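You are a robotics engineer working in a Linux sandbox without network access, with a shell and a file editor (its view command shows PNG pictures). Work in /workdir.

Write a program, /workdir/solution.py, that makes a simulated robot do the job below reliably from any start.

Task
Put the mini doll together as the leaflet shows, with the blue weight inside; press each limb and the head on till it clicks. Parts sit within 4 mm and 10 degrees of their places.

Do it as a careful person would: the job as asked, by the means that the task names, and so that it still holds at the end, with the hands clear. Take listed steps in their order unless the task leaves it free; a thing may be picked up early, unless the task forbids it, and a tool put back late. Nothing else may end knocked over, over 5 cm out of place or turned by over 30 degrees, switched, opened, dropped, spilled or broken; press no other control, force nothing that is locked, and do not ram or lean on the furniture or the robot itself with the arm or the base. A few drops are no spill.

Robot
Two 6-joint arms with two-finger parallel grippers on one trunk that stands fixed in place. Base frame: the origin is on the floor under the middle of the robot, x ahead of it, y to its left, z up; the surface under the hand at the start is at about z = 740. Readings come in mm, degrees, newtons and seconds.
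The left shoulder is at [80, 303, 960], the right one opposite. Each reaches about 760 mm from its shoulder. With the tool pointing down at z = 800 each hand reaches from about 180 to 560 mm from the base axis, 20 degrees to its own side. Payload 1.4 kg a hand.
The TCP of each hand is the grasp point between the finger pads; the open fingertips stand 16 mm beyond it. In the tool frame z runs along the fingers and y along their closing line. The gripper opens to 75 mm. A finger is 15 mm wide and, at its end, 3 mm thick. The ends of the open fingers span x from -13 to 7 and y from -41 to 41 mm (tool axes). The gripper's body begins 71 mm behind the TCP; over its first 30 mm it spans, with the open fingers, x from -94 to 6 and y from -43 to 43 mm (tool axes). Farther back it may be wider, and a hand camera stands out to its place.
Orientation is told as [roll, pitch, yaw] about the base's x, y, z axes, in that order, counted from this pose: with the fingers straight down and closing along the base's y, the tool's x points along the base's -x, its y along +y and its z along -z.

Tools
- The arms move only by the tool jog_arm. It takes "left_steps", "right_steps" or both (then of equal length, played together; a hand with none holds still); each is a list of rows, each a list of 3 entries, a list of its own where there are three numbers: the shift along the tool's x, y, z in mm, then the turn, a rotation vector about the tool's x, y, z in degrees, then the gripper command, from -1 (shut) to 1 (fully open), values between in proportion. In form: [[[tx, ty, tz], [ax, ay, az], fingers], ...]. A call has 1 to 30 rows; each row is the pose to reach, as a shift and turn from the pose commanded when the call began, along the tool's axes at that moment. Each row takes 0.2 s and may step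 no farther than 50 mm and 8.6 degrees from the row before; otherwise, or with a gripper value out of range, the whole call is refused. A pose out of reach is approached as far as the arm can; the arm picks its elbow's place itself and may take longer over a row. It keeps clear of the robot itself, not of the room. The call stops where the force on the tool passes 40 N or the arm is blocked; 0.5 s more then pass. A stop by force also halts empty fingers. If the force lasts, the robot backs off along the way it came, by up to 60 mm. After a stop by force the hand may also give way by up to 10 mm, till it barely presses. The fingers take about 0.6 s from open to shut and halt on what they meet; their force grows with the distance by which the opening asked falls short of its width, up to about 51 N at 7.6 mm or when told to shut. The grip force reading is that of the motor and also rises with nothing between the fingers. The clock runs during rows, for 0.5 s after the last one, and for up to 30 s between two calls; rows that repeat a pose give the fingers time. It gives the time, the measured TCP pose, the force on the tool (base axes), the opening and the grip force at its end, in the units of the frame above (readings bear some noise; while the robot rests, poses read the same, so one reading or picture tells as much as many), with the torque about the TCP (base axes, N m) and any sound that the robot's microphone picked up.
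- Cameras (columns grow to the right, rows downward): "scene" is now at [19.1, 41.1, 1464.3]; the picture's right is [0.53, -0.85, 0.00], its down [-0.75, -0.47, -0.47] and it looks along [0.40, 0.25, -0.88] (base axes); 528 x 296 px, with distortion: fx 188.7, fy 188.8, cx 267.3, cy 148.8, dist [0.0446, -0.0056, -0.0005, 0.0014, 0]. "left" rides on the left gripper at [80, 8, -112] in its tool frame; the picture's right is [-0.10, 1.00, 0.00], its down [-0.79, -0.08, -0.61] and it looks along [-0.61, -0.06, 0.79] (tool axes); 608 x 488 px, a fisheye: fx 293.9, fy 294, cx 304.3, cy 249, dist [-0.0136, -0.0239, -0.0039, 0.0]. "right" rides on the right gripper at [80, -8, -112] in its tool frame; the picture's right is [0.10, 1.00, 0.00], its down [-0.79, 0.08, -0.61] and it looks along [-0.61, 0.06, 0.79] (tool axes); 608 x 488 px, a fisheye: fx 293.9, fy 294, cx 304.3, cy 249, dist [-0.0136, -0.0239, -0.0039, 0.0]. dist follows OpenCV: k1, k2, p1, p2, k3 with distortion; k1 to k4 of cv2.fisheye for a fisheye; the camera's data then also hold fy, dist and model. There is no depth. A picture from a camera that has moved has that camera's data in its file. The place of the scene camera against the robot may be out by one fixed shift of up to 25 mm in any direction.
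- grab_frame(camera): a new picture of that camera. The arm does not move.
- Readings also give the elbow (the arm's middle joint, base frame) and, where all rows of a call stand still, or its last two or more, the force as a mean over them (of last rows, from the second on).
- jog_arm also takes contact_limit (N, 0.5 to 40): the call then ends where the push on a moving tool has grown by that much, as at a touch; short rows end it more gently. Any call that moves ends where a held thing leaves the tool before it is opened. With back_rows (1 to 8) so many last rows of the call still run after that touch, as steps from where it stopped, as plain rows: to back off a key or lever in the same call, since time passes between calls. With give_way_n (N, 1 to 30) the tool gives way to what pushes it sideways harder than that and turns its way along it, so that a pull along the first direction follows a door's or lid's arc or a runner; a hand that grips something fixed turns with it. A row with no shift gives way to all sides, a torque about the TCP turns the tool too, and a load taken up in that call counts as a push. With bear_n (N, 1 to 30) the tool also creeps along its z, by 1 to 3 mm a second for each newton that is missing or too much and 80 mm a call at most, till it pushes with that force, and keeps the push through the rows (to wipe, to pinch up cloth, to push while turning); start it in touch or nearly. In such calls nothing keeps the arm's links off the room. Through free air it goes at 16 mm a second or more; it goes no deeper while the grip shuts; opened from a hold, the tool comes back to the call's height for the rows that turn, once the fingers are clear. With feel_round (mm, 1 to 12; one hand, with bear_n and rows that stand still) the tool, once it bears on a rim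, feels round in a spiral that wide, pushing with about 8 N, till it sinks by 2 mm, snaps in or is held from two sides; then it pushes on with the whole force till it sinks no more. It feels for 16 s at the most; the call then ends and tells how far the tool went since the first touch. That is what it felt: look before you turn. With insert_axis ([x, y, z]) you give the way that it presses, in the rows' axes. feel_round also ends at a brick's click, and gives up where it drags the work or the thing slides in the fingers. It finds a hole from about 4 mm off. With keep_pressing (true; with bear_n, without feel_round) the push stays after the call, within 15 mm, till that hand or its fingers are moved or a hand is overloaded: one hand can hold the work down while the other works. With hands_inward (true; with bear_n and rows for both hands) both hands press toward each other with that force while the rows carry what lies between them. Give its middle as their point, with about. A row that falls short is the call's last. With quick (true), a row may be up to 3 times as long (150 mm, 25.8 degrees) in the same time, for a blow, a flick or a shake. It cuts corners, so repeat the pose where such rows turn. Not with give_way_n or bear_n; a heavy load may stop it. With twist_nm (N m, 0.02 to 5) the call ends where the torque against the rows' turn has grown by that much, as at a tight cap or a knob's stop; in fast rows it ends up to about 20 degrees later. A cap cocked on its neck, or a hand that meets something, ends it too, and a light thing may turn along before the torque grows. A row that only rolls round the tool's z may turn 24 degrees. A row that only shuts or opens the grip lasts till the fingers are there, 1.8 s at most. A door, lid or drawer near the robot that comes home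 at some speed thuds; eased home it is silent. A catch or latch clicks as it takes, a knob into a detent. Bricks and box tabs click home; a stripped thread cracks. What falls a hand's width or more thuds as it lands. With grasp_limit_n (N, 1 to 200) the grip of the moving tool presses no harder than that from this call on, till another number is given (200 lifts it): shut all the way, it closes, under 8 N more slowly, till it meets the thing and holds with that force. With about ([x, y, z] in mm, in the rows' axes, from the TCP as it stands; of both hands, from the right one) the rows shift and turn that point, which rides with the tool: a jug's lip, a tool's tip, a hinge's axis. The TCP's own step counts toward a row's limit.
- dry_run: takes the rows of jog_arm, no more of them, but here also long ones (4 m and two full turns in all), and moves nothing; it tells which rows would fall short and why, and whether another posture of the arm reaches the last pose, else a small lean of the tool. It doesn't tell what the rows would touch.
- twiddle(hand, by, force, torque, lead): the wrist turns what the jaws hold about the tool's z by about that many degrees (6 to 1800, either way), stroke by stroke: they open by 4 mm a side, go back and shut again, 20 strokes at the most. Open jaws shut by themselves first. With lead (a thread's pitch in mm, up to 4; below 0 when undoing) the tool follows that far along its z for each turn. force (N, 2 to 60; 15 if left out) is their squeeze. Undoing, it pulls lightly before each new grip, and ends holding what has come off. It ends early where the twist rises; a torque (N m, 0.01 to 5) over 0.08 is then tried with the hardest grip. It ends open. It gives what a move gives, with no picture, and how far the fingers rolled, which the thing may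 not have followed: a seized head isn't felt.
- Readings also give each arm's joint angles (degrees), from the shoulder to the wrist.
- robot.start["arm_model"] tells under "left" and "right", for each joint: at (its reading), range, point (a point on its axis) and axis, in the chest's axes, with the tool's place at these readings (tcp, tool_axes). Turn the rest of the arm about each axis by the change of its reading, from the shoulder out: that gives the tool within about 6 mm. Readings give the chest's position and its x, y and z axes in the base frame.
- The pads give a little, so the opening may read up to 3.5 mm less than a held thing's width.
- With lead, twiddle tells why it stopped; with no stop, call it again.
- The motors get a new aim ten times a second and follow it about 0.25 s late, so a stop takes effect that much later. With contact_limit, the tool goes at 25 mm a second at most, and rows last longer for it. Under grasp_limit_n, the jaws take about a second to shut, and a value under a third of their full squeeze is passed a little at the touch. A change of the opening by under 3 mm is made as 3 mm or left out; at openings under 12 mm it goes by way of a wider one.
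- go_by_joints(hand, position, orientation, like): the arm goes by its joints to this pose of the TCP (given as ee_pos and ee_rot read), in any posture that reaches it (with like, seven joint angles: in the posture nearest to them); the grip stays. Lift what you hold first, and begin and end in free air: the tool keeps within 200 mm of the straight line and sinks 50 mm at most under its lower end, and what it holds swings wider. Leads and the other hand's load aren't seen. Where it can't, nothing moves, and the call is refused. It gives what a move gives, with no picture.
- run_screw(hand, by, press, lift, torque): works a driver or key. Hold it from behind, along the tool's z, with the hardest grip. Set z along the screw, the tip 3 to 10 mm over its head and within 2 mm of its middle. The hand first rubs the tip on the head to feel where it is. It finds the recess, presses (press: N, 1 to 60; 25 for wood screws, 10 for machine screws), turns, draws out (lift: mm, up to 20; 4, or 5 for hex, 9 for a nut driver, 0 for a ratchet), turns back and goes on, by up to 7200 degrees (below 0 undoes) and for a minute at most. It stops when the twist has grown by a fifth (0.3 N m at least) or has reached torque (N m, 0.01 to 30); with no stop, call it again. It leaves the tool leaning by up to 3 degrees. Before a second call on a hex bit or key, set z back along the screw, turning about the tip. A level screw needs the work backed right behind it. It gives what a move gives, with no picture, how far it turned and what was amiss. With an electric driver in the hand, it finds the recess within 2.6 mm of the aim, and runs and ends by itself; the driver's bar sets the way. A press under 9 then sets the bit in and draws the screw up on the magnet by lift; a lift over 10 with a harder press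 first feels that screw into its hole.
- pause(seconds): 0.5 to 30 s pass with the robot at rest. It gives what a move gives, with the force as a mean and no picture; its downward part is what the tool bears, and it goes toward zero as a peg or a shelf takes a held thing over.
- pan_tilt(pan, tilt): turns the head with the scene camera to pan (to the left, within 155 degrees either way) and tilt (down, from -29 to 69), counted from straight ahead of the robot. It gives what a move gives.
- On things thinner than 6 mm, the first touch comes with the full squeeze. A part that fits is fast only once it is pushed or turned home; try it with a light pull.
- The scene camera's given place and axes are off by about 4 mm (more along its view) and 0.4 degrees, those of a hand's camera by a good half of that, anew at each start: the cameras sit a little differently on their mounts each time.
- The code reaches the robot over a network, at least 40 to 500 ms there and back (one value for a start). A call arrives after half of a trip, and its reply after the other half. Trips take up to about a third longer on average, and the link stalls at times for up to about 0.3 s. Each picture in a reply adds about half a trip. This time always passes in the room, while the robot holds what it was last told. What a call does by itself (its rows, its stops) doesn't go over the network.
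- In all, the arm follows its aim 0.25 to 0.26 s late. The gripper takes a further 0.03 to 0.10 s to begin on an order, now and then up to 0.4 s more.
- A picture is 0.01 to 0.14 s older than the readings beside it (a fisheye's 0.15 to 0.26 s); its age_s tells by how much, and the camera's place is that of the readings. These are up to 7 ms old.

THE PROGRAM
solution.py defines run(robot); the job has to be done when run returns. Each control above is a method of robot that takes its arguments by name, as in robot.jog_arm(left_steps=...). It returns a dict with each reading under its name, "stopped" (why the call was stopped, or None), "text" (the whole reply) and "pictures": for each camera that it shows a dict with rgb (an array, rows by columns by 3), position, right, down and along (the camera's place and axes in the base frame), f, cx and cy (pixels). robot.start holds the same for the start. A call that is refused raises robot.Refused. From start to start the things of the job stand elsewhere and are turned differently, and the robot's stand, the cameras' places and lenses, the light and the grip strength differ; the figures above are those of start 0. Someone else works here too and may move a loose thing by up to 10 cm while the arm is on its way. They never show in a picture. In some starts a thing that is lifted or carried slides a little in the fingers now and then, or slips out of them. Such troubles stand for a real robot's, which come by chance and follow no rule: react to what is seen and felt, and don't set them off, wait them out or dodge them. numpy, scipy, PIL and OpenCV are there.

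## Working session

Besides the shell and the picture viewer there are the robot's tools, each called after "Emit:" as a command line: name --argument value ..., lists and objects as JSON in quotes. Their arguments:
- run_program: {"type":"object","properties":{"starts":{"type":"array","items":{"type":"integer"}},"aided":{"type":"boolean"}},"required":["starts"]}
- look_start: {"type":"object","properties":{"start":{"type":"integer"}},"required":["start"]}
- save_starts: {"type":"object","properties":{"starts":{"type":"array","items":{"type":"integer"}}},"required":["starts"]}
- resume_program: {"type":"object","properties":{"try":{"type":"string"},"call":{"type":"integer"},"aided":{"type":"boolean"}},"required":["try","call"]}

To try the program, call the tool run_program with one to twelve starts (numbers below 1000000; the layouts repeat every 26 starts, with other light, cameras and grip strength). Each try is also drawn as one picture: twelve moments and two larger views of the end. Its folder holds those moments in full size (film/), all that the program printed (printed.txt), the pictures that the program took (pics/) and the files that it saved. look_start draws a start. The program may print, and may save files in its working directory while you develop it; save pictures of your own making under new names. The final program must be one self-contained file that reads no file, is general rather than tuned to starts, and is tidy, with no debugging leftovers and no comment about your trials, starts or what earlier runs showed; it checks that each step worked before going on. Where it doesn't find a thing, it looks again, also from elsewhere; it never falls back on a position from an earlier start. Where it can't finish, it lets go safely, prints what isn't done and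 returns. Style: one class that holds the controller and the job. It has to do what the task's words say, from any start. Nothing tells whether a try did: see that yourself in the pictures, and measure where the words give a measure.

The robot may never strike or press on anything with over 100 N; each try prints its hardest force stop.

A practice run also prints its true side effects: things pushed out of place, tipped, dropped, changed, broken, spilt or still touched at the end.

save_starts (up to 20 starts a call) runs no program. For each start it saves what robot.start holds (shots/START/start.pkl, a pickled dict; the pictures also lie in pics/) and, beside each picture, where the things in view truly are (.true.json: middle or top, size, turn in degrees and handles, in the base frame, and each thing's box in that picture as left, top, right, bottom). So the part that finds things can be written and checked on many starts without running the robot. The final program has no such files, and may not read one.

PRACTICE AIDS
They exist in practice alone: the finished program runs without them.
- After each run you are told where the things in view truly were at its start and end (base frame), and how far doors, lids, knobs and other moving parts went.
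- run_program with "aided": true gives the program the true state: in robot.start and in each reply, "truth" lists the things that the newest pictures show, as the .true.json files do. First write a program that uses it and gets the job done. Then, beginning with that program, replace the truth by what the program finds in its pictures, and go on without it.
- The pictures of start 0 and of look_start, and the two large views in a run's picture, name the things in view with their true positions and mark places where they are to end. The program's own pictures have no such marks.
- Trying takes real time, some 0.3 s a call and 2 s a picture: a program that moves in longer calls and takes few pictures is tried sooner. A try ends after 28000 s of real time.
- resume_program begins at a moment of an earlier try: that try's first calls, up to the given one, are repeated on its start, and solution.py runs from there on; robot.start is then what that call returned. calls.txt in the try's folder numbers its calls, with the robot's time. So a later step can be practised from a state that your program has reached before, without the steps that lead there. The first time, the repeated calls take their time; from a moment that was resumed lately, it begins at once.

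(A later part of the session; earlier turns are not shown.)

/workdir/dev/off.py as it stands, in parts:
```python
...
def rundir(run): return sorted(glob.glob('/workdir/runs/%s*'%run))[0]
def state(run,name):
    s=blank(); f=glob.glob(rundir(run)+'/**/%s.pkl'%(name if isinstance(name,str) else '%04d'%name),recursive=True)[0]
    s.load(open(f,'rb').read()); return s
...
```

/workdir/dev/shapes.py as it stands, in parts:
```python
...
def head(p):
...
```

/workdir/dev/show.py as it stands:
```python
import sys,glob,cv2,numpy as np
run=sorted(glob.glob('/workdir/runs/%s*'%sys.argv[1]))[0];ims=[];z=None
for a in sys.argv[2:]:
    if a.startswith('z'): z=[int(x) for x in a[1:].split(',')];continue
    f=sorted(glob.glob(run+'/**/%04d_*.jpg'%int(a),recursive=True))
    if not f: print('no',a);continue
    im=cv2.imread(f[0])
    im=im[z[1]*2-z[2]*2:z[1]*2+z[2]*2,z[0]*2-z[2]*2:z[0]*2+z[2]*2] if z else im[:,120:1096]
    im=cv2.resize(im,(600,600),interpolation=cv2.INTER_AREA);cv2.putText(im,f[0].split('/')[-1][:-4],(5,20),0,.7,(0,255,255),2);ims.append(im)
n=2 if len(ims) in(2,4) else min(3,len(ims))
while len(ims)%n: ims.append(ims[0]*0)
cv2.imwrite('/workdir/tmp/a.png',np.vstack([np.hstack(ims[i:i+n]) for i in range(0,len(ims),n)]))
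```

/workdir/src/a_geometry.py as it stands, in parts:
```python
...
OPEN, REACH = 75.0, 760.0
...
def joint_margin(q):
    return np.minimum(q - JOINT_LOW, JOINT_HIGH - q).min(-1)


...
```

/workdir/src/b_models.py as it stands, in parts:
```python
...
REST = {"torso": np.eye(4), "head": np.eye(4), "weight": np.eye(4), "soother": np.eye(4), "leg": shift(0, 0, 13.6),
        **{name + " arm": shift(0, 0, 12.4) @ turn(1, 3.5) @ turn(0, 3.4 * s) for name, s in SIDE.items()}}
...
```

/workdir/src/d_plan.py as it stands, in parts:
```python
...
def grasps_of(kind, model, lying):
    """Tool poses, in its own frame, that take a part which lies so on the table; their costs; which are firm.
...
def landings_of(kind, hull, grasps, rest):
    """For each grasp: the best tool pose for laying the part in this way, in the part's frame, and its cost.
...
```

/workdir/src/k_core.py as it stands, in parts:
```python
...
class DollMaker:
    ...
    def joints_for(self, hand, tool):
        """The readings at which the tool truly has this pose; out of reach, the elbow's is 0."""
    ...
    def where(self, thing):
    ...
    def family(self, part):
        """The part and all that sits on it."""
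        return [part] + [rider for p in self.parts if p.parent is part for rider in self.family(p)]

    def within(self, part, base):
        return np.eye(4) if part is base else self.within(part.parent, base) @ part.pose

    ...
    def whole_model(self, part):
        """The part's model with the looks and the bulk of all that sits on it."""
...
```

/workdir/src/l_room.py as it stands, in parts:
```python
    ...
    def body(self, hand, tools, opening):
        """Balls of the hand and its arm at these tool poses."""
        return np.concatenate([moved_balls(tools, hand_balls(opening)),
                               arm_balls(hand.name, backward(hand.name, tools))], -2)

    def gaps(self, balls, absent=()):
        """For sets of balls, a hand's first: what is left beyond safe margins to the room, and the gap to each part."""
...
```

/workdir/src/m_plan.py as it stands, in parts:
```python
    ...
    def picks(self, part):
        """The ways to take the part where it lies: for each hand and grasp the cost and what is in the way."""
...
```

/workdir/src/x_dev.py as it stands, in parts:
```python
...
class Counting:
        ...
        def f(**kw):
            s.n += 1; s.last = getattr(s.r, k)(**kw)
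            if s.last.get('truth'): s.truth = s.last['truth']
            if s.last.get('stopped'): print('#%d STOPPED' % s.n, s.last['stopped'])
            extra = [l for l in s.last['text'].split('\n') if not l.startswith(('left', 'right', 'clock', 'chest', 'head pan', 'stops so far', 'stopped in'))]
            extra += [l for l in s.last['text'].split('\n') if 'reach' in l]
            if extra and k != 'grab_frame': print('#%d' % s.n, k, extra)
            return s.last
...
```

Emit:
run_program --starts '[232,233,234,235,236,237,238,239]'

```text
start 232: the program ran to its end; ended at 1000 s after 586 calls; force stops 0; side effects: none; picture: runs/070_start232/film.png
truly, at the start (base frame, mm): mini doll torso middle [467.0, 152.0, 788.0], turned 142.0 degrees; body weight middle [395.0, 305.0, 781.0], turned 37.0 degrees; mini doll leg middle [470.0, 241.0, 758.0], turned 7.0 degrees; mini doll leg middle [507.0, -59.0, 758.0], turned 11.0 degrees; mini doll arm middle [583.0, 308.0, 750.0], turned -146.0 degrees; mini doll arm middle [487.0, 19.0, 750.0], turned 169.0 degrees; mini doll head middle [594.0, 211.0, 774.0], turned -48.0 degrees; magnetic soother middle [621.0, 91.0, 748.0], turned -9.0 degrees
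truly, at the end (base frame, mm): mini doll torso middle [505.0, 149.0, 788.0], turned -93.0 degrees; mini doll leg middle [443.0, 183.0, 760.0], turned 68.0 degrees; mini doll leg middle [440.0, 120.0, 760.0], turned 123.0 degrees; mini doll arm middle [479.0, 196.0, 809.0], turned -169.0 degrees; mini doll arm middle [474.0, 104.0, 810.0], turned 163.0 degrees; mini doll head middle [502.0, 149.0, 862.0], turned -93.0 degrees; magnetic soother middle [461.0, 151.0, 846.0], turned 87.0 degrees; pink baby t-shirt middle [583.0, -450.0, 742.0], its own corners (two of the hem, then the upper outer ends) [[416.0, -603.0, 742.0], [388.0, -335.0, 745.0], [649.0, -233.0, 743.0], [693.0, -649.0, 743.0]], the middle of its top edge [743.0, -433.0, 742.0], 100% lying open
 | The doll is put together.

start 233: the program ran to its end; ended at 1878 s after 894 calls; force stops 0; side effects: none; picture: runs/070_start233/film.png
truly, at the start (base frame, mm): mini doll torso middle [462.0, -209.0, 788.0], turned 71.0 degrees; body weight middle [406.0, 365.0, 781.0], turned 61.0 degrees; mini doll leg middle [590.0, 328.0, 758.0], turned 10.0 degrees; mini doll leg middle [420.0, -17.0, 758.0], turned -28.0 degrees; mini doll arm middle [622.0, 200.0, 750.0], turned -144.0 degrees; mini doll arm middle [562.0, -33.0, 750.0], turned 147.0 degrees; mini doll head middle [527.0, 107.0, 774.0], turned -84.0 degrees; magnetic soother middle [416.0, 268.0, 748.0], turned -78.0 degrees
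truly, at the end (base frame, mm): mini doll torso middle [501.0, -168.0, 788.0], turned -89.0 degrees; mini doll leg middle [437.0, -138.0, 760.0], turned -130.0 degrees; mini doll leg middle [438.0, -201.0, 760.0], turned 116.0 degrees; mini doll arm middle [472.0, -123.0, 810.0], turned -165.0 degrees; mini doll arm middle [473.0, -215.0, 810.0], turned 167.0 degrees; mini doll head middle [498.0, -168.0, 862.0], turned -89.0 degrees; magnetic soother middle [458.0, -169.0, 846.0], turned -89.0 degrees; pink baby t-shirt middle [584.0, -500.0, 742.0], its own corners (two of the hem, then the upper outer ends) [[417.0, -653.0, 742.0], [388.0, -385.0, 745.0], [649.0, -282.0, 743.0], [693.0, -698.0, 743.0]], the middle of its top edge [743.0, -483.0, 742.0], 100% lying open
the left hand was stopped; no way to move the right arm; no way to move the right arm; no way to move the right arm; no way to move the right arm; the right arm slipped out; no room to set the right arm down | The doll is put together.

start 234: the program ran to its end; ended at 2469 s after 976 calls; force stops 0; side effects: none; picture: runs/070_start234/film.png
truly, at the start (base frame, mm): mini doll torso middle [356.0, 137.0, 788.0], turned 31.0 degrees; body weight middle [318.0, 423.0, 781.0], turned 127.0 degrees; mini doll leg middle [373.0, 279.0, 758.0], turned -21.0 degrees; mini doll leg middle [387.0, -19.0, 758.0], turned 19.0 degrees; mini doll arm middle [528.0, 319.0, 750.0], turned -172.0 degrees; mini doll arm middle [573.0, 56.0, 750.0], turned -159.0 degrees; mini doll head middle [477.0, 162.0, 774.0], turned -143.0 degrees; magnetic soother middle [275.0, 152.0, 748.0], turned -89.0 degrees
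truly, at the end (base frame, mm): mini doll torso middle [463.0, 57.0, 788.0], turned 163.0 degrees; mini doll leg middle [511.0, 108.0, 760.0], turned 136.0 degrees; mini doll leg middle [451.0, 126.0, 760.0], turned 6.0 degrees; mini doll arm middle [515.0, 70.0, 809.0], turned 87.0 degrees; mini doll arm middle [427.0, 97.0, 810.0], turned 59.0 degrees; mini doll head middle [464.0, 60.0, 862.0], turned 163.0 degrees; magnetic soother middle [266.0, 166.0, 748.0], turned -94.0 degrees; pink baby t-shirt middle [483.0, -450.0, 742.0], its own corners (two of the hem, then the upper outer ends) [[316.0, -603.0, 742.0], [288.0, -335.0, 745.0], [549.0, -233.0, 743.0], [593.0, -649.0, 743.0]], the middle of its top edge [643.0, -433.0, 742.0], 100% lying open
no way to move the doll; no way to move the doll; no way to move the doll; the torso is not where it was; the torso is not where it was; the fingers missed the soother; the soother is not where it was | Not fitted: soother

start 235: the program ran to its end; ended at 2520 s after 1101 calls; force stops 0; side effects: none; picture: runs/070_start235/film.png
truly, at the start (base frame, mm): mini doll torso middle [461.0, 117.0, 788.0], turned 145.0 degrees; body weight middle [426.0, 59.0, 781.0], turned 68.0 degrees; mini doll leg middle [330.0, 115.0, 758.0], turned 80.0 degrees; mini doll leg middle [597.0, -57.0, 758.0], turned 70.0 degrees; mini doll arm middle [459.0, 245.0, 750.0], turned -102.0 degrees; mini doll arm middle [511.0, 25.0, 750.0], turned -137.0 degrees; mini doll head middle [654.0, -128.0, 774.0], turned -146.0 degrees; magnetic soother middle [606.0, 50.0, 748.0], turned 26.0 degrees; leaflet middle [707.0, 320.0, 873.0], turned -51.0 degrees
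truly, at the end (base frame, mm): mini doll torso middle [463.0, 28.0, 788.0], turned -82.0 degrees; mini doll leg middle [405.0, -13.0, 760.0], turned -66.0 degrees; mini doll leg middle [396.0, 49.0, 760.0], turned -109.0 degrees; mini doll arm middle [429.0, 69.0, 810.0], turned -158.0 degrees; mini doll arm middle [442.0, -22.0, 810.0], turned 174.0 degrees; mini doll head middle [460.0, 27.0, 862.0], turned -81.0 degrees; magnetic soother middle [421.0, 20.0, 846.0], turned 98.0 degrees
the left hand was stopped; no room to set the torso down; no room to set the torso down | The doll is put together.

start 236: the program ran to its end; ended at 1599 s after 785 calls; force stops 0; side effects: none; picture: runs/070_start236/film.png
truly, at the start (base frame, mm): mini doll torso middle [526.0, 49.0, 788.0], turned 124.0 degrees; body weight middle [664.0, 341.0, 781.0], turned -163.0 degrees; mini doll leg middle [545.0, 288.0, 758.0], turned 10.0 degrees; mini doll leg middle [515.0, -74.0, 758.0], turned 2.0 degrees; mini doll arm middle [631.0, 152.0, 750.0], turned -179.0 degrees; mini doll arm middle [620.0, -112.0, 750.0], turned -172.0 degrees; mini doll head middle [510.0, -201.0, 774.0], turned 9.0 degrees; magnetic soother middle [411.0, 131.0, 748.0], turned 29.0 degrees; pink baby t-shirt middle [583.0, -550.0, 742.0], its own corners (two of the hem, then the upper outer ends) [[416.0, -703.0, 742.0], [388.0, -435.0, 745.0], [649.0, -333.0, 743.0], [693.0, -749.0, 743.0]], the middle of its top edge [743.0, -533.0, 742.0], 100% lying open
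truly, at the end (base frame, mm): mini doll torso middle [514.0, 44.0, 788.0], turned -85.0 degrees; mini doll leg middle [448.0, 69.0, 760.0], turned -127.0 degrees; mini doll leg middle [454.0, 6.0, 760.0], turned -69.0 degrees; mini doll arm middle [481.0, 87.0, 809.0], turned -161.0 degrees; mini doll arm middle [490.0, -5.0, 810.0], turned 172.0 degrees; mini doll head middle [511.0, 43.0, 862.0], turned -85.0 degrees; magnetic soother middle [471.0, 40.0, 846.0], turned -85.0 degrees; pink baby t-shirt middle [583.0, -550.0, 742.0], its own corners (two of the hem, then the upper outer ends) [[416.0, -703.0, 742.0], [388.0, -435.0, 745.0], [649.0, -333.0, 743.0], [693.0, -749.0, 743.0]], the middle of its top edge [743.0, -533.0, 742.0], 100% lying open
the right hand was stopped | The doll is put together.

start 237: the program ran to its end; ended at 1496 s after 893 calls; force stops 0; side effects: none; picture: runs/070_start237/film.png
truly, at the start (base frame, mm): mini doll torso middle [467.0, 197.0, 788.0], turned -101.0 degrees; body weight middle [239.0, 188.0, 781.0], turned -147.0 degrees; mini doll leg middle [301.0, 143.0, 758.0], turned 9.0 degrees; mini doll leg middle [267.0, -153.0, 758.0], turned 36.0 degrees; mini doll arm middle [372.0, 1.0, 750.0], turned -176.0 degrees; mini doll arm middle [441.0, -109.0, 750.0], turned 179.0 degrees; mini doll head middle [383.0, -374.0, 774.0], turned -130.0 degrees; magnetic soother middle [274.0, -285.0, 748.0], turned 61.0 degrees; leaflet middle [652.0, 34.0, 873.0], turned -100.0 degrees
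truly, at the end (base frame, mm): mini doll torso middle [473.0, 160.0, 788.0], turned -61.0 degrees; mini doll leg middle [434.0, 101.0, 760.0], turned 150.0 degrees; mini doll leg middle [403.0, 156.0, 760.0], turned 100.0 degrees; mini doll arm middle [426.0, 186.0, 810.0], turned -137.0 degrees; mini doll arm middle [471.0, 106.0, 810.0], turned -165.0 degrees; mini doll head middle [471.0, 158.0, 862.0], turned -61.0 degrees; magnetic soother middle [435.0, 139.0, 846.0], turned -61.0 degrees; pink baby t-shirt middle [433.0, -650.0, 742.0], its own corners (two of the hem, then the upper outer ends) [[266.0, -803.0, 742.0], [238.0, -535.0, 745.0], [499.0, -433.0, 743.0], [542.0, -849.0, 743.0]], the middle of its top edge [593.0, -633.0, 742.0], 100% lying open
the left hand was stopped; the leg has slid in the fingers | The doll is put together.

start 238: the program ran to its end; ended at 2261 s after 933 calls; force stops 0; side effects: md torso on the floor; md leg a on the floor; md leg b on the floor; md weight on the floor; baby tee was pushed out of place; picture: runs/070_start238/film.png
truly, at the start (base frame, mm): mini doll torso middle [396.0, 417.0, 788.0], turned 50.0 degrees; body weight middle [649.0, 274.0, 781.0], turned 123.0 degrees; mini doll leg middle [377.0, 256.0, 758.0], turned 36.0 degrees; mini doll leg middle [425.0, -18.0, 758.0], turned 35.0 degrees; mini doll arm middle [517.0, 341.0, 750.0], turned -176.0 degrees; mini doll arm middle [632.0, 107.0, 750.0], turned 159.0 degrees; mini doll head middle [517.0, 125.0, 774.0], turned 57.0 degrees; magnetic soother middle [583.0, 31.0, 748.0], turned 74.0 degrees; pink baby t-shirt middle [533.0, -450.0, 742.0], its own corners (two of the hem, then the upper outer ends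) [[366.0, -603.0, 742.0], [338.0, -335.0, 745.0], [599.0, -233.0, 743.0], [643.0, -649.0, 743.0]], the middle of its top edge [693.0, -433.0, 742.0], 100% lying open
truly, at the end (base frame, mm): body weight middle [-590.0, -757.0, 11.0], turned -93.0 degrees; mini doll head middle [517.0, 125.0, 774.0], turned 57.0 degrees; magnetic soother middle [583.0, 31.0, 748.0], turned 74.0 degrees; pink baby t-shirt middle [457.0, -529.0, 745.0], its own corners (two of the hem, then the upper outer ends) [[408.0, -735.0, 742.0], [283.0, -529.0, 696.0], [374.0, -433.0, 741.0], [657.0, -608.0, 742.0]], the middle of its top edge [567.0, -406.0, 742.0], 86% lying open
no way to move the doll; no way to move the doll; no way to move the doll; not found: torso; not found: torso; not found: torso | Not fitted: head, soother

start 239: the program ran to its end; ended at 1586 s after 746 calls; force stops 0; side effects: none; picture: runs/070_start239/film.png
truly, at the start (base frame, mm): mini doll torso middle [438.0, 81.0, 788.0], turned 96.0 degrees; body weight middle [536.0, 220.0, 781.0], turned 90.0 degrees; mini doll leg middle [306.0, 114.0, 758.0], turned 82.0 degrees; mini doll leg middle [467.0, -34.0, 758.0], turned 24.0 degrees; mini doll arm middle [360.0, 235.0, 750.0], turned -128.0 degrees; mini doll arm middle [650.0, 68.0, 750.0], turned -170.0 degrees; mini doll head middle [705.0, -43.0, 774.0], turned 91.0 degrees; magnetic soother middle [655.0, -134.0, 748.0], turned -170.0 degrees; leaflet middle [741.0, 252.0, 873.0], turned -48.0 degrees
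truly, at the end (base frame, mm): mini doll torso middle [472.0, 74.0, 788.0], turned -100.0 degrees; mini doll leg middle [405.0, 55.0, 760.0], turned -84.0 degrees; mini doll leg middle [416.0, 117.0, 760.0], turned 66.0 degrees; mini doll arm middle [453.0, 125.0, 810.0], turned -176.0 degrees; mini doll arm middle [436.0, 34.0, 810.0], turned 156.0 degrees; mini doll head middle [470.0, 75.0, 862.0], turned -100.0 degrees; magnetic soother middle [430.0, 82.0, 846.0], turned 80.0 degrees
the weight has slid in the fingers | The doll is put together.
```

```bash
cd /workdir/dev; for s in 232 233 234 235 236 237 238 239; do echo "== $s"; grep -e CASE -e SABOT -e Setback -e FOUND -e FORGET -e PICK -e ' PUT' -e STOPPED -e heard ../runs/070_start$s/dbg/log.txt | grep -v snap | awk '/CASE/{print} /SABOT/{p=1} p&&n++<26' | sed 's/  */ /g; s/\([0-9]\)\.[0-9]* /\1 /g; s/\([0-9]\)\.[0-9]*\]/\1]/g' | cut -c1-110 | tr '\n' ';'; echo; done
```

```text
== 232
#0 CASE (7, 0, 85, 4);#44 NO SABOTAGE;#44 PICK left torso at [471 163 740 0 0 52] tilt 16;#57 PUT [497 165 740 -0 -0 177];#76 PICK left weight at [395 314 739 0 -0 -4] tilt 16;#122 PICK right leg at [ 553 -44 752 -0 -0 -174] tilt 48;#206 PICK left leg at [ 510 250 753 -0 0 -179] tilt 48;#282 PICK right left arm at [513 44 751 5 0 -99 ] tilt 48;#344 PICK left right arm at [610 309 752 -5 -2 123] tilt 48;#422 PICK left soother at [621 100 739 0 0 2] tilt 40;#441 PUT [481 -23 740 0 -0 1];#459 PICK left head at [ 594 220 739 -0 0 -137] tilt 24;#508 PICK right soother at [483 -26 740 -0 0 1] tilt -24;
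== 233
#0 CASE ('letgo', 0);#55 SABOTAGE let go;#57 FORGET head;#61 FOUND head [ 530 106 740 -0 -0 -174] merit 0.93;#68 PICK right torso at [ 462 -211 740 -0 0 -19 ] tilt 24;#84 PUT [ 508 -171 740 0 0 -175];#100 PICK left weight at [408 363 740 0 -0 1] tilt 52;#152 PICK left leg at [ 632 327 753 -0 0 -177] tilt 48;#227 PICK right leg at [451 -42 753 0 -0 144 ] tilt 48;#307 PICK left right arm at [650 191 751 -5 -1 125] tilt 48;#326 STOPPED stopped in row 8 (left hand): the held thing left the tool; the commanded pose is now the measure;Setback: the left hand was stopped;#328 FORGET right arm;#339 FOUND right arm [717 226 752 1 0 -99] merit 0.85;Setback: no way to move the right arm;#352 PICK left left arm at [ 589 -28 751 5 -1 -123] tilt 32;#370 PUT [ 561 -13 752 5 -3 -159];#387 PICK right left arm at [ 563 -13 752 4 -2 -158] tilt 48;Setback: no way to move the right arm;Setback: no way to move the right arm;Setback: no way to move the right arm;#503 PICK right torso at [ 510 -170 740 -0 -1 -176 ] tilt 24;#522 PUT [ 500 -165 740 -0 -0 179];#553 FORGET right arm;#558 FOUND right arm [ 678 224 752 2 6 -112] merit 0.93;#565 PICK left right arm at [ 678 224 752 -0 5 -112] tilt 48;#581 PUT [ 635 261 752 3 5 -151];
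== 234
#0 CASE (0, 6, 65, 4);#595 SABOTAGE torso -65 4;#595 PICK right torso at [ 521 -78 740 -0 0 -158] tilt 24;#620 FORGET torso;#624 FOUND torso [515 -67 775 109 2 91] merit 0.82;Setback: no way to move the doll;Setback: no way to move the doll;Setback: no way to move the doll;#643 FORGET torso;#649 FOUND torso [519 -85 765 110 23 113] merit 0.80;#667 FORGET torso;#675 FOUND torso [503 -55 772 108 29 105] merit 0.83;#695 FORGET torso;Setback: the torso is not where it was;#704 FOUND torso [512 -70 768 111 22 108] merit 0.78;#721 FORGET torso;#727 FOUND torso [509 -66 769 109 32 110] merit 0.78;#745 FORGET torso;#753 FOUND torso [ 513 -80 770 -114 -56 -126] merit 0.81;#773 FORGET torso;#780 FOUND torso [ 500 -8 770 -114 23 -112] merit 0.84;#801 FORGET torso;#807 FOUND torso [ 532 -59 770 -105 -62 -120] merit 0.85;#823 FORGET torso;#853 FOUND torso [453 64 765 -57 -87 -93] merit 0.88;#859 PICK left torso at [453 63 764 -57 -86 -92] tilt 52;#868 FORGET torso;
== 235
#0 CASE (0, 1, 70, 4);#124 SABOTAGE torso 70 4;#124 PICK left torso at [ 461 140 740 -0 -0 -177] tilt 44;#148 STOPPED stopped in row 5 (left hand): the held thing left the tool; the commanded pose is now the measure;Setback: the left hand was stopped;#151 FORGET torso;#172 FOUND torso [490 90 768 32 -90 -0] merit 0.80;#177 NO SABOTAGE;#177 PICK left torso at [490 90 767 31 -89 -0] tilt 24;#193 PUT [ 496 -82 744 -20 -8 -173];Setback: no room to set the torso down;#207 PICK left torso at [ 488 -77 833 -33 -9 -172] tilt -51;#207 PUT [ 436 19 752 -47 -25 -155];#225 FORGET left arm;#225 FOUND left arm [589 -29 752 -2 7 135] merit 0.84;#226 FORGET torso;#233 FOUND torso [ 449 32 769 -110 -60 -112] merit 0.80;#252 PICK left torso at [ 448 31 767 -109 -60 -112] tilt 24;#268 PUT [442 34 767 95 -41 69];#286 FORGET torso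;#291 FOUND torso [441 38 768 96 -41 69] merit 0.80;#295 PICK right torso at [440 38 768 95 -40 69] tilt 52;#319 PUT [401 31 740 -0 -0 149];Setback: no room to set the torso down;#330 PICK right torso at [397 27 840 6 0 149] tilt -42;#330 PUT [400 -33 740 0 0 144];#347 FORGET torso;
== 236
#0 CASE (7, 5, 85, 4);#611 NO SABOTAGE;#611 PICK right head at [ 508 -200 739 -0 0 -81] tilt 32;#670 PICK right soother at [411 128 740 -0 0 -0] tilt -24;#687 STOPPED stopped in row 4 (right hand): the held thing left the tool; the commanded pose is now the measur;Setback: the right hand was stopped;#696 PICK left soother at [411 128 740 -0 0 -0] tilt -24;
== 237
#0 CASE (7, 0, 80, 10);#39 SABOTAGE soother 80 10;#39 PICK right soother at [ 269 -285 740 -0 -0 0 ] tilt 52;#60 FORGET soother;#65 FOUND soother [ 266 -290 751 -110 31 -6] merit 0.86;#71 PICK left torso at [463 195 740 0 -0 168 ] tilt 24;#89 PUT [445 158 740 -0 0 178];#104 PICK left weight at [236 185 740 -0 0 -1] tilt 16;#148 PICK left leg at [ 338 141 753 -1 0 -178] tilt 0;#163 PUT [ 342 118 753 -0 0 -126];#177 PICK right leg at [ 343 116 753 -1 -0 -126] tilt 48;#262 PICK left leg at [ 297 -135 753 -0 -0 -151] tilt -0;#278 PUT [ 276 -115 753 -0 0 66];#283 STOPPED stopped in row 4 (left hand): the held thing left the tool; the commanded pose is now the measure;Setback: the left hand was stopped;#286 FORGET leg;#292 FOUND leg [ 292 -114 754 -0 -0 74] merit 0.95;#297 PICK left leg at [ 292 -113 753 0 -0 73] tilt 44;Setback: the leg has slid in the fingers;#399 PICK left leg at [398 191 839 0 -0 148] tilt 33;#401 PUT [283 72 753 -0 0 88];#418 PICK left leg at [288 63 754 0 -0 88] tilt 44;#487 PICK right left arm at [456 -87 751 5 1 -90] tilt 48;#577 PICK right right arm at [389 -19 751 -5 -0 93] tilt 24;#595 PUT [377 -47 752 -5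 -2 131 ];#611 PICK left right arm at [378 -48 752 -4 -1 131] tilt 48;#683 PICK left torso at [458 153 740 0 -0 168] tilt 24;
== 238
#0 CASE (0, 5, 70, 4);#547 SABOTAGE torso -70 4;#547 PICK right torso at [ 492 -106 740 0 -0 177] tilt 8;#567 FORGET torso;#575 FOUND torso [ 547 -104 769 42 -88 38] merit 0.78;Setback: no way to move the doll;Setback: no way to move the doll;Setback: no way to move the doll;#592 FORGET torso;Setback: not found: torso;#754 jog_arm ['heard: thud, thud, thud, thud'];Setback: not found: torso;Setback: not found: torso;
== 239
#0 CASE (0, 3, 70, 4);#298 SABOTAGE torso -70 4;#298 PICK left torso at [477 70 741 -0 -0 169] tilt 8;#322 FORGET torso;#327 FOUND torso [476 69 771 -58 -98 -93] merit 0.79;#332 PICK left torso at [477 68 770 -57 -97 -92 ] tilt -32;#352 PUT [462 73 740 -0 -0 172];#377 FORGET torso;#388 FOUND torso [466 70 740 0 0 171] merit 0.80;#395 PICK left right arm at [387 233 751 -5 -2 141] tilt 48;#461 PICK right left arm at [661 87 751 4 0 -79] tilt 48;#480 PUT [535 11 752 5 0 -85];#494 PICK right left arm at [537 13 753 4 1 -85] tilt 48;#558 PICK right head at [697 -48 739 -0 0 -0] tilt 52;#579 PUT [355 213 740 0 -0 47];#595 PICK right soother at [ 649 -139 739 0 -0 0] tilt 32;#612 PUT [ 589 -131 740 -0 -0 56];#626 PICK left head at [357 219 741 0 0 47] tilt 16;#672 PICK right soother at [ 590 -132 739 -0 -0 55] tilt -24;
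```

View /workdir/runs/070_start238/film.png

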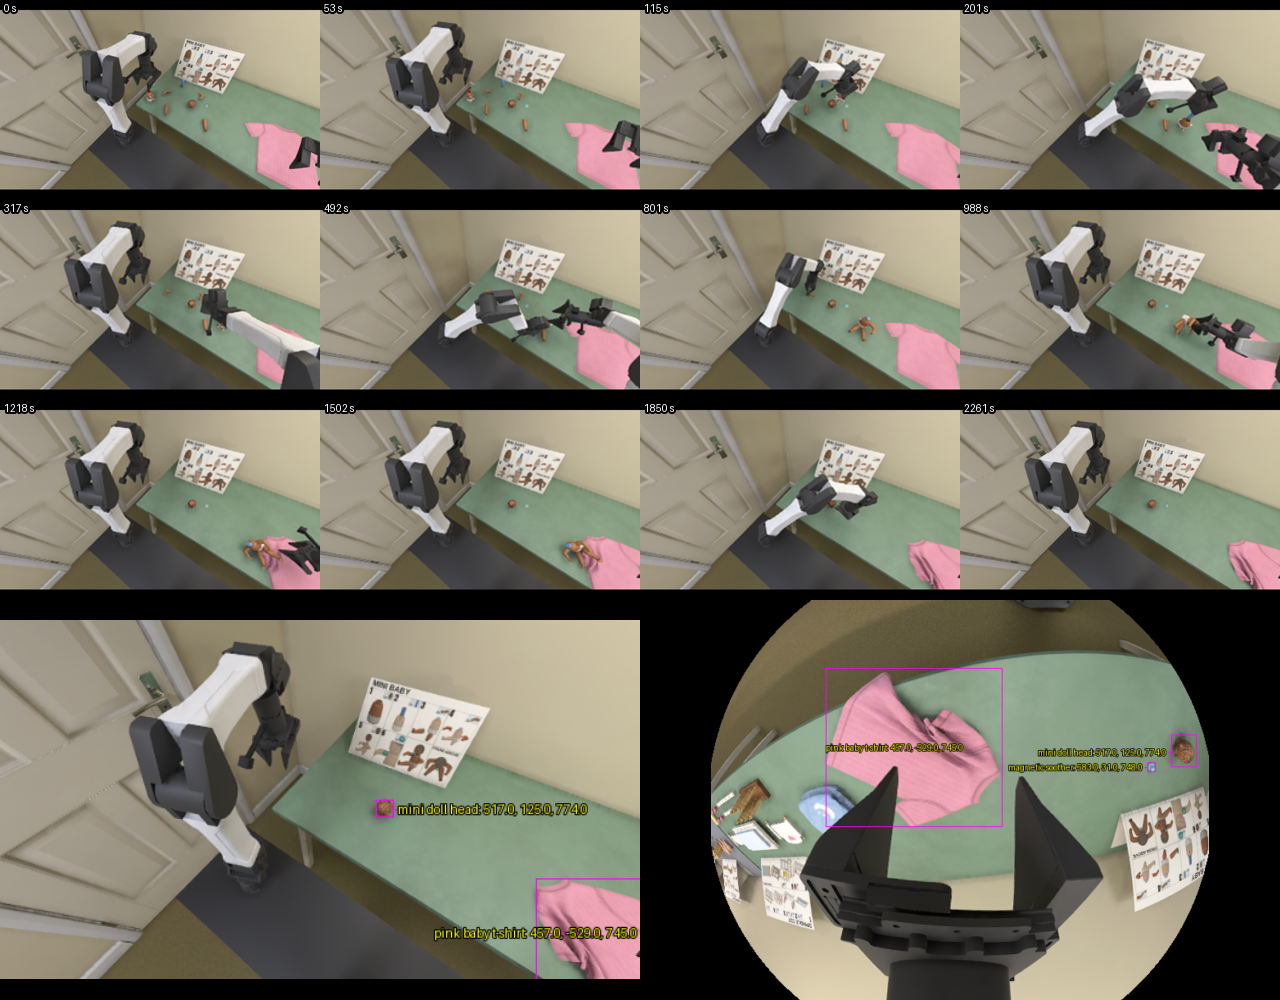

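```bash
cd /workdir/dev; L=../runs/070_start238/dbg/log.txt; grep -n -A22 'FOUND torso \[ 547' $L | cut -c1-170 | tail -24; echo ...; grep -B12 -A6 'thud, thud' $L | cut -c1-170; ls ../runs/070_start238/dbg | grep -e '^P05' -e '^P06'; python show.py 070_start238 575 589 591 598 748 751 2>&1 | head
```

```text
282:#575 FOUND torso [ 547. -104.  769.   42.  -88.   38.] merit 0.78
283-#575 look right True torso:0.83/166/1 !leg:0.41/169/1 leg:0.87/270/10 lefta:0.73/138/3 right:0.95/119/8 sooth:0.98/69/0
284-#577 look right True !torso:0.13/219/1 !weigh:0.10/41/0 !leg:0.01/246/0 !leg:0.02/239/0 !lefta:0.21/140/0 !right:0.27/149/3
285-#579 look right True !torso:0.43/208/6 weigh:0.80/49/2 !leg:0.00/196/0 !leg:0.05/194/0 !lefta:0.23/111/3 !right:0.05/187/0 sooth:0.97/47/0
286-Setback: no way to move the doll
287-#579 RECOVER [('step', 2350), ('prepare', 2497), ('prepare', 1999), ('place_doll', 1962)]
288-Setback: no way to move the doll
289-#582 RECOVER [('step', 2350), ('prepare', 2497), ('prepare', 1999), ('place_doll', 1962)]
290-Setback: no way to move the doll
291-#583 RECOVER [('step', 2350), ('prepare', 2497), ('prepare', 1999), ('place_doll', 1962)]
292-#587 look right True torso:0.84/317/7 !weigh:0.53/50/0 !leg:0.10/287/0 leg:0.55/136/4 !lefta:0.12/118/0 right:0.53/109/0
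293-#590 look right True torso:0.87/327/5 !weigh:0.43/56/1 leg:0.54/360/12 leg:0.93/233/3 lefta:0.70/175/4
294-#592 FORGET torso
295-#598 look right True head:0.90/109/1 sooth:0.94/51/0
296-#602 look right True sooth:0.93/69/3
297-#605 look right True 
298-#608 look right True 
299-#610 look right True 
300-#614 look right True 
301-#616 look right True 
302-#618 look right True 
303-#621 look right True 
304-#624 look right True 
...
#716 look right True 
#720 look right True 
Setback: not found: torso
#720 RECOVER [('step', 2344)]
#731 look right True !head:0.24/57/0 sooth:0.94/60/0
#735 look right True sooth:0.70/33/1
#738 look right True 
#741 look right True head:0.99/129/0 sooth:0.94/42/0
#744 look right True 
#747 look right True 
#749 look right True sooth:0.95/30/0
#753 look right True 
#754 jog_arm ['heard: thud, thud, thud, thud']
#756 look right True 
#758 look right True 
#762 look right True head:1.00/140/0 sooth:0.94/31/0
#764 look right True sooth:0.93/39/1
#767 look right True 
#770 look right True 
P0579.pkl
P0582.pkl
P0583.pkl
P0585.pkl
no 589
no 591
no 748
no 751
```

```bash
cd /workdir/dev; python show.py 070_start238 575 577 587 590 598 753; grep -n -e " 59[0-9] " -e "^59[0-9]" ../runs/070_start238/calls.txt
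```

```text
590:590 1103.0 s grab_frame
591:591 1110.2 s jog_arm
592:592 1111.4 s jog_arm
593:593 1114.9 s jog_arm
594:594 1116.1 s pause
595:595 1118.0 s jog_arm
596:596 1124.8 s jog_arm
597:597 1126.7 s jog_arm
598:598 1126.9 s grab_frame
599:599 1146.5 s jog_arm
```

View /workdir/tmp/a.png

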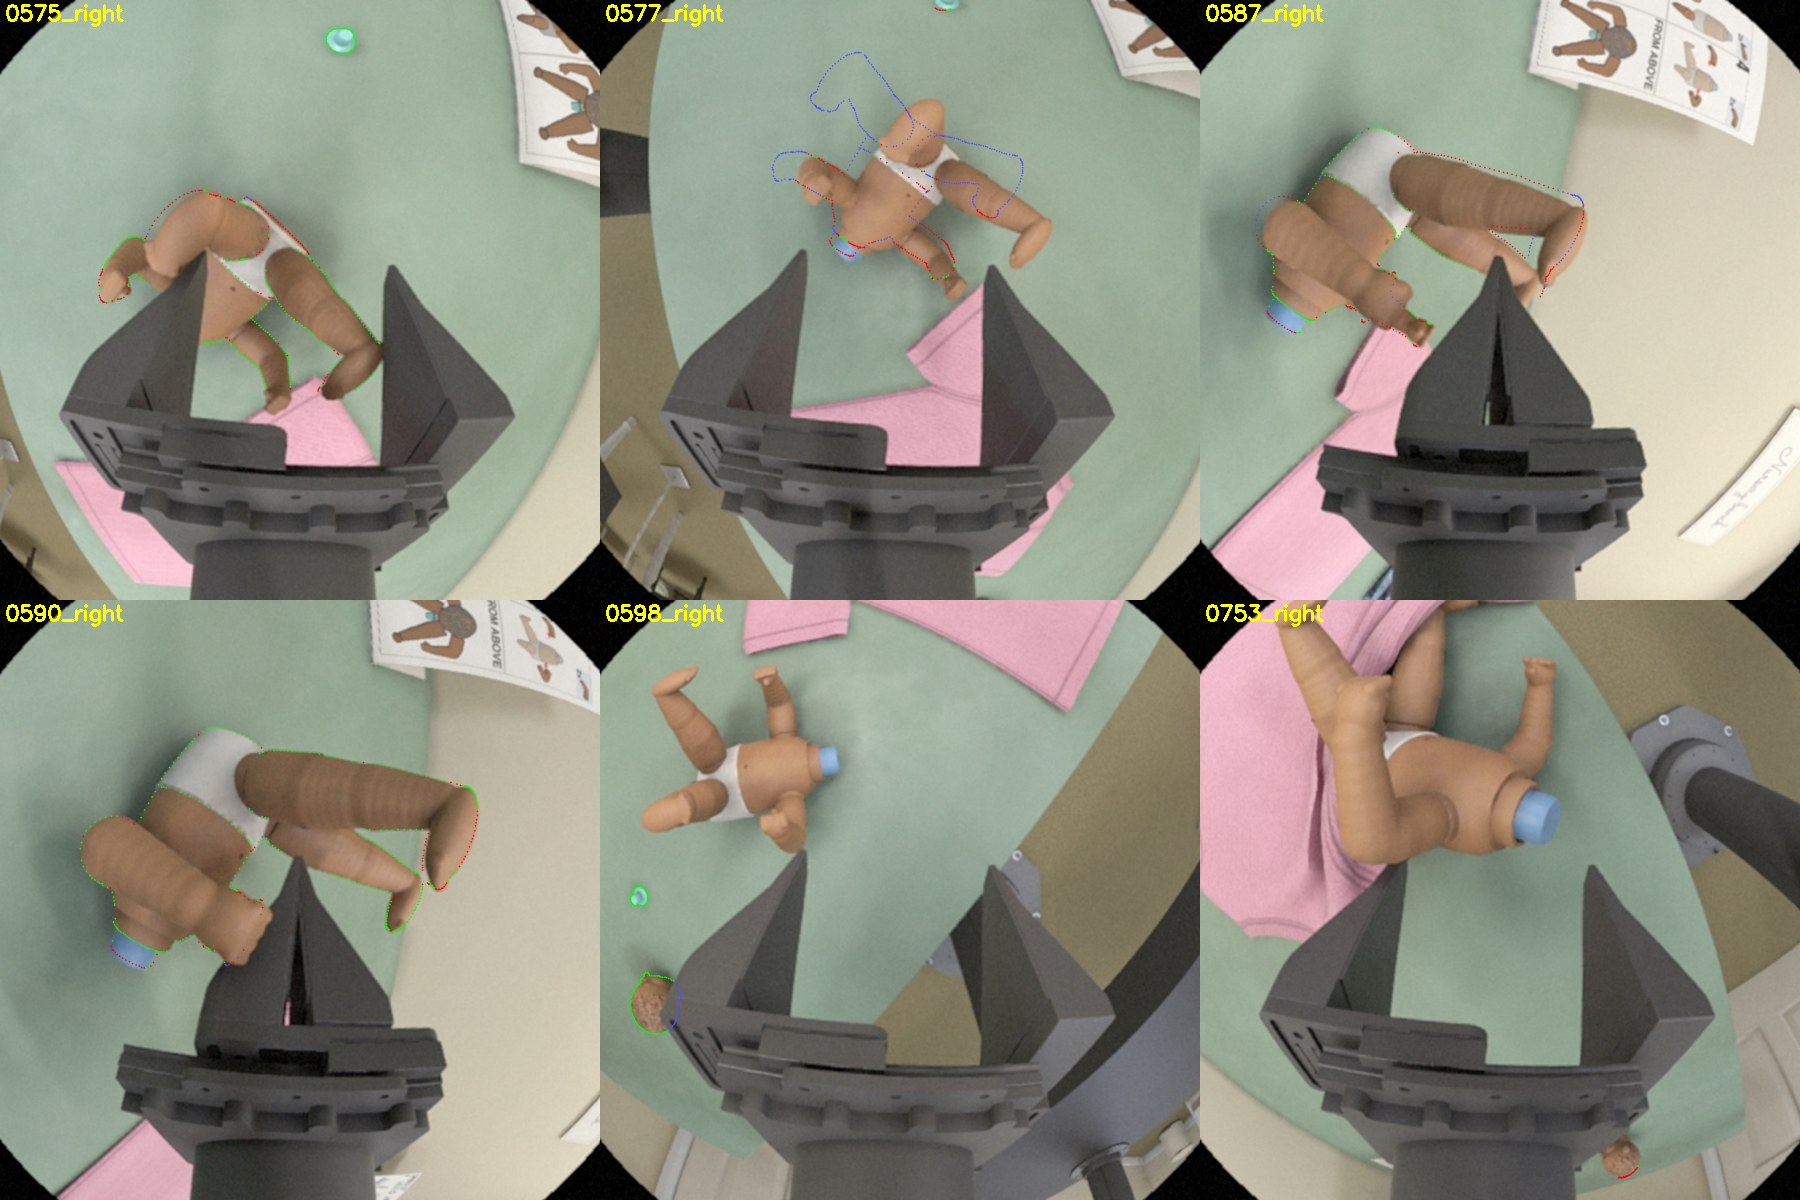

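```bash
cd /workdir/dev; export OMP_NUM_THREADS=1 OPENBLAS_NUM_THREADS=1; ls ../runs/070_start234/dbg | grep '^P06' | tr '\n' ' '; cat > /tmp/t.py <<'E'
import sys; sys.path.insert(0,'/workdir/dev')
from off import *
for run,n in (('070_start238','P0579'),('070_start234',sorted(f for f in os.listdir(rundir('070_start234')+'/dbg') if f.startswith('P06'))[0][:-4])):
    s=state(run,n); T=s.where(s.torso); print(run,n,'up in torso',T[2,:3],T[:3,3])
    part=s.torso; handle=s.head if s.head.parent is part else part
    g=grasps_of(handle.kind,handle.model,s.where(handle)); tools=s.within(handle,part)@g.tools; print(len(tools))
    for h in s.hands:
        m=joint_margin(s.joints_for(h,T@tools))>3
        room,parts=s.gaps(s.body(h,T@tools,OPEN)); fam=[p.index for p in s.family(part)]
        gp=parts[:,fam].min(1); print(h.name,'reach',m.sum(),'room',(room>0).sum(),'gap>1',(gp>1).sum(),'all',(m&(room>0)&(gp>1)).sum(),'best gap',gp[m&(room>0)].max())
    p=s.picks(part); print('finite',np.isfinite(p.cost).sum(1))
    l,a=landings_of('torso',s.whole_model(part).hull,p.tools,REST['torso']); print('landings',np.sort(a[np.isfinite(p.cost).any(0)])[:10])
E
python /tmp/t.py; python show.py 070_start234 624 629 649 704 853 859
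```

```text
P0630.pkl P0631.pkl P0632.pkl P0633.pkl P0660.pkl P0685.pkl 070_start238 P0579 up in torso [ 1.    0.06 -0.07] [ 545.98 -106.23  767.5 ]
37
no 629Traceback (most recent call last):
  File "/tmp/t.py", line 10, in <module>
    gp=parts[:,fam].min(1); print(h.name,'reach',m.sum(),'room',(room>0).sum(),'gap>1',(gp>1).sum(),'all',(m&(room>0)&(gp>1)).sum(),'best gap',gp[m&(room>0)].max())
                                                                                                                                               ~~~~~~~~~~~~~~~~~~^^
    return umr_maximum(a, axis, None, out, keepdims, initial, where)
ValueError: zero-size array to reduction operation maximum which has no identity
```

View /workdir/tmp/a.png

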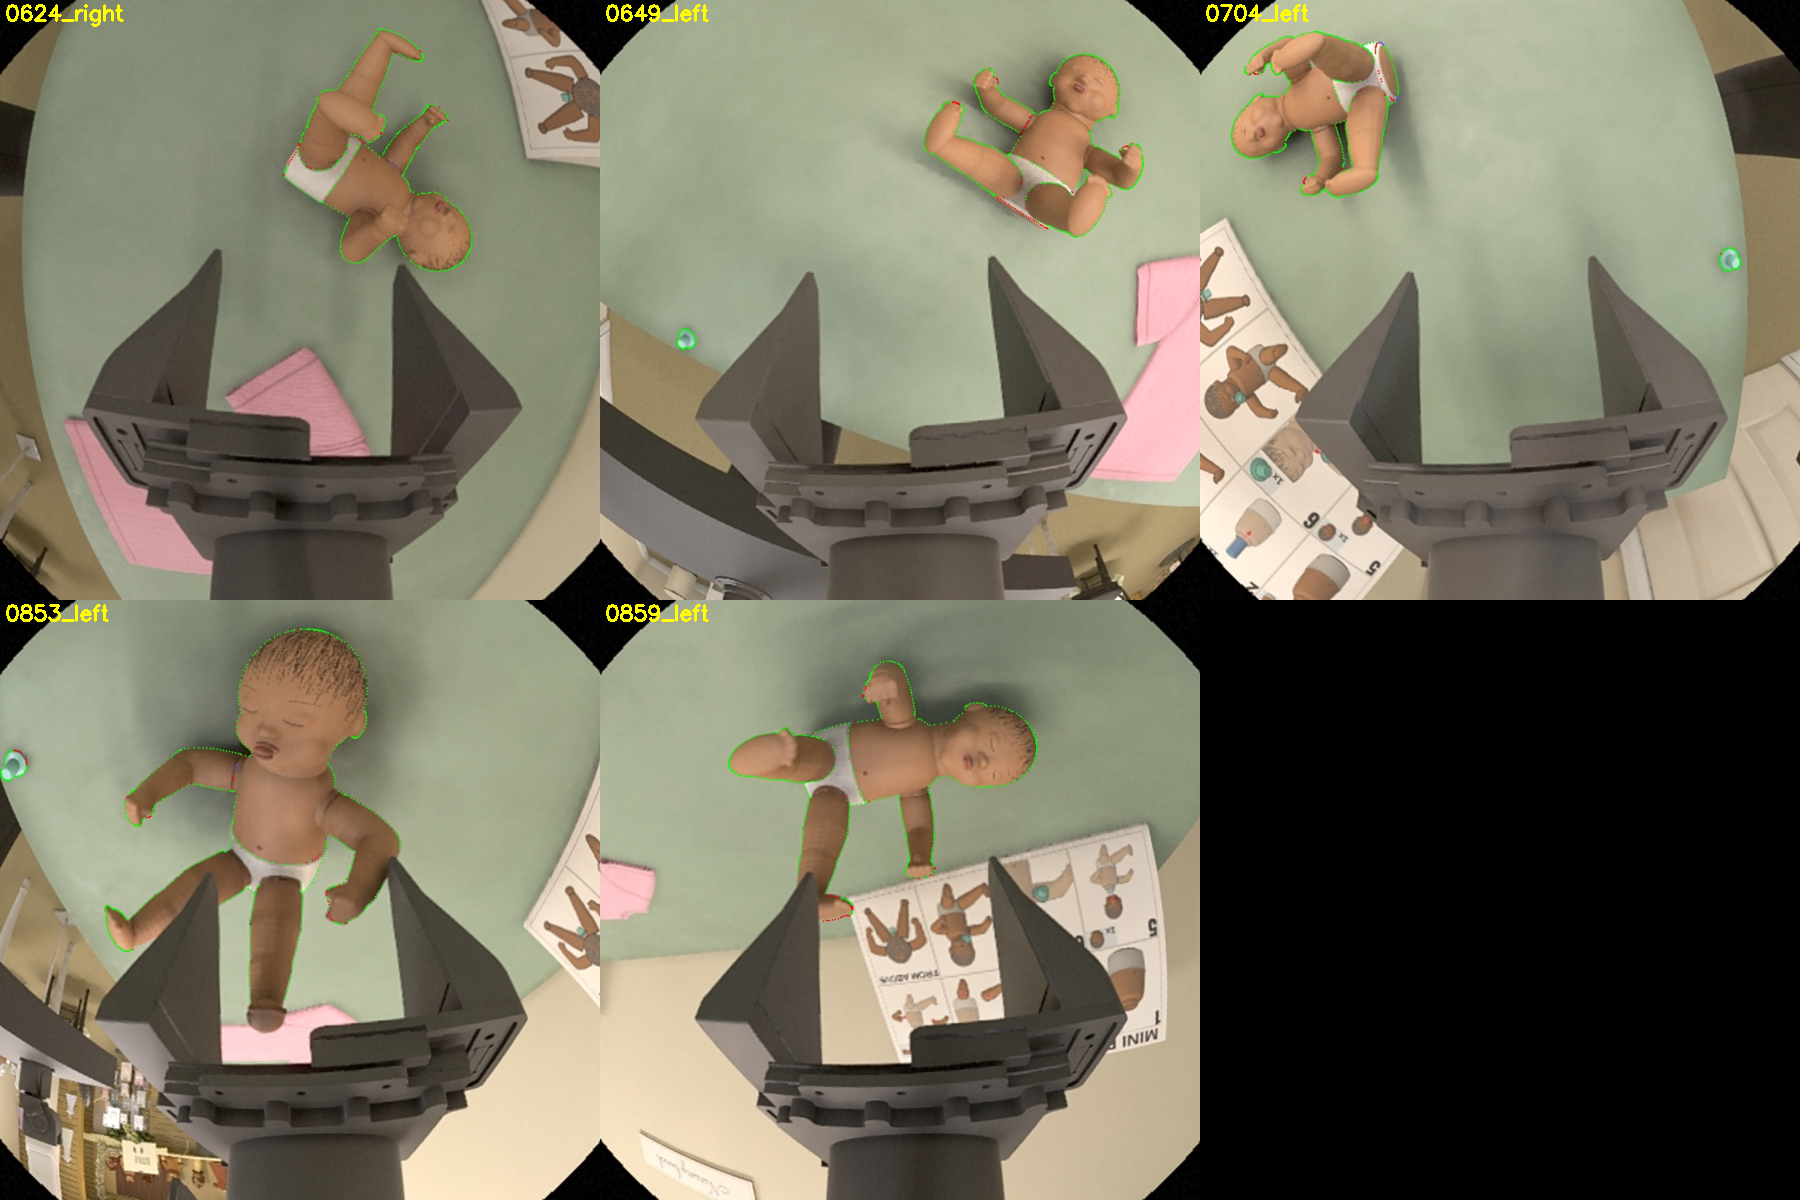

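```bash
cd /workdir/dev; export OMP_NUM_THREADS=1 OPENBLAS_NUM_THREADS=1; sed -i 's/gp\[m&(room>0)\].max()/gp[m\&(room>0)].max(initial=-99)/' /tmp/t.py; python /tmp/t.py; grep -n -A14 "#859 PICK" ../runs/070_start234/dbg/log.txt | cut -c1-160;  sed -n '/#868 FORGET/,$p' ../runs/070_start234/dbg/log.txt | grep -v ' look ' | cut -c1-160
```

```text
070_start238 P0579 up in torso [ 1.    0.06 -0.07] [ 545.98 -106.23  767.5 ]
37
left reach 0 room 37 gap>1 0 all 0 best gap -99.0
right reach 9 room 37 gap>1 0 all 0 best gap -14.103078842163086
finite [0 0]
landings []
070_start234 P0630 up in torso [0.88 0.47 0.01] [516.35 -66.59 766.22]
199
left reach 0 room 199 gap>1 108 all 0 best gap -99.0
right reach 32 room 199 gap>1 108 all 0 best gap -0.29866600036621094
finite [0 0]
landings []
402:#859 PICK left torso at [453.41  63.84 764.79 -57.11 -86.82 -92.99] tilt 52
403-#862 look left True torso:0.85/133/0 head:0.90/229/2 leg:0.87/176/0 leg:0.79/207/0 lefta:0.88/229/0 right:0.83/196/0 sooth:0.91/41/0
404-#865 look left True torso:0.62/49/0 head:0.79/224/3 leg:0.72/99/0 leg:0.82/214/0 lefta:0.80/188/0 right:0.84/183/0 sooth:0.82/46/0
405-#867 look left False head:0.73/206/0 leg:0.58/66/0 leg:0.79/134/0 lefta:0.66/161/0 right:0.83/98/0 sooth:0.89/43/0
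406-#868 look left False head:0.72/210/0 leg:0.59/66/0 leg:0.74/134/0 lefta:0.65/161/0 right:0.84/98/0 sooth:0.91/43/0
407-#868 FORGET torso
408-Setback: the torso is not where it was
409-#868 RECOVER [('step', 2350), ('prepare', 2497), ('prepare', 1999), ('place_doll', 1959), ('move', 1859), ('pick', 2489), ('pick', 2063), ('grip', 2037), ('
410-#873 look left True 
411-#876 FOUND torso [455.  61. 771. -58. -90. -92.] merit 0.77
412-#876 look left True torso:0.75/243/0 head:0.94/177/3 leg:0.65/171/4 !leg:0.17/219/0 lefta:0.96/73/3 right:0.91/165/4 sooth:0.93/45/0
413-#879 look left True torso:0.72/170/4 head:0.99/185/1 leg:0.93/291/13 leg:0.83/150/3 lefta:0.87/136/0 right:0.91/168/1 sooth:0.93/66/0
414-#881 look left True torso:0.86/208/5 head:0.96/235/0 leg:0.94/222/0 leg:0.93/182/3 lefta:0.96/162/0 right:0.91/152/0
415-#881 PICK left torso at [453.03  63.05 766.46 -57.17 -87.63 -92.57] tilt -16
416-#883 look left True torso:0.92/211/3 head:0.98/225/0 leg:0.94/309/0 leg:0.97/138/1 lefta:0.90/135/0 right:0.91/208/0 sooth:0.83/63/0
#868 FORGET torso
Setback: the torso is not where it was
#868 RECOVER [('step', 2350), ('prepare', 2497), ('prepare', 1999), ('place_doll', 1959), ('move', 1859), ('pick', 2489), ('pick', 2063), ('grip', 2037), ('find
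#876 FOUND torso [455.  61. 771. -58. -90. -92.] merit 0.77
#881 PICK left torso at [453.03  63.05 766.46 -57.17 -87.63 -92.57] tilt -16
#898 picked 53.8 [ 0.65  0.6  -1.98  0.25 -0.45  0.92]
#898 PUT [462.95  55.56 740.    -0.     0.    73.52]
#932 settle left 14 [ 3.65 -1.94  5.51  0.08 -0.86 -1.26]
#937 FORGET torso
#937 put False
#941 FOUND torso [462.  54. 740.  -0.  -0.  74.] merit 0.80
#949 JOB soother
#949 PICK left soother at [273.71 148.51 740.38   0.14   0.06  -0.63] tilt -32
Setback: the fingers missed the soother
#965 RECOVER [('step', 2352), ('assemble', 2505), ('assemble', 2254), ('pick', 2489), ('pick', 2063), ('grip', 2046)]
#969 JOB soother
#969 PICK left soother at [273.55 148.66 740.39   0.14   0.07  -0.65] tilt -32
#971 FORGET soother
Setback: the soother is not where it was
#972 RECOVER [('step', 2352), ('assemble', 2505), ('assemble', 2254), ('pick', 2489), ('pick', 2063), ('grip', 2037), ('find_in_place', 2022)]
Not fitted: soother
```

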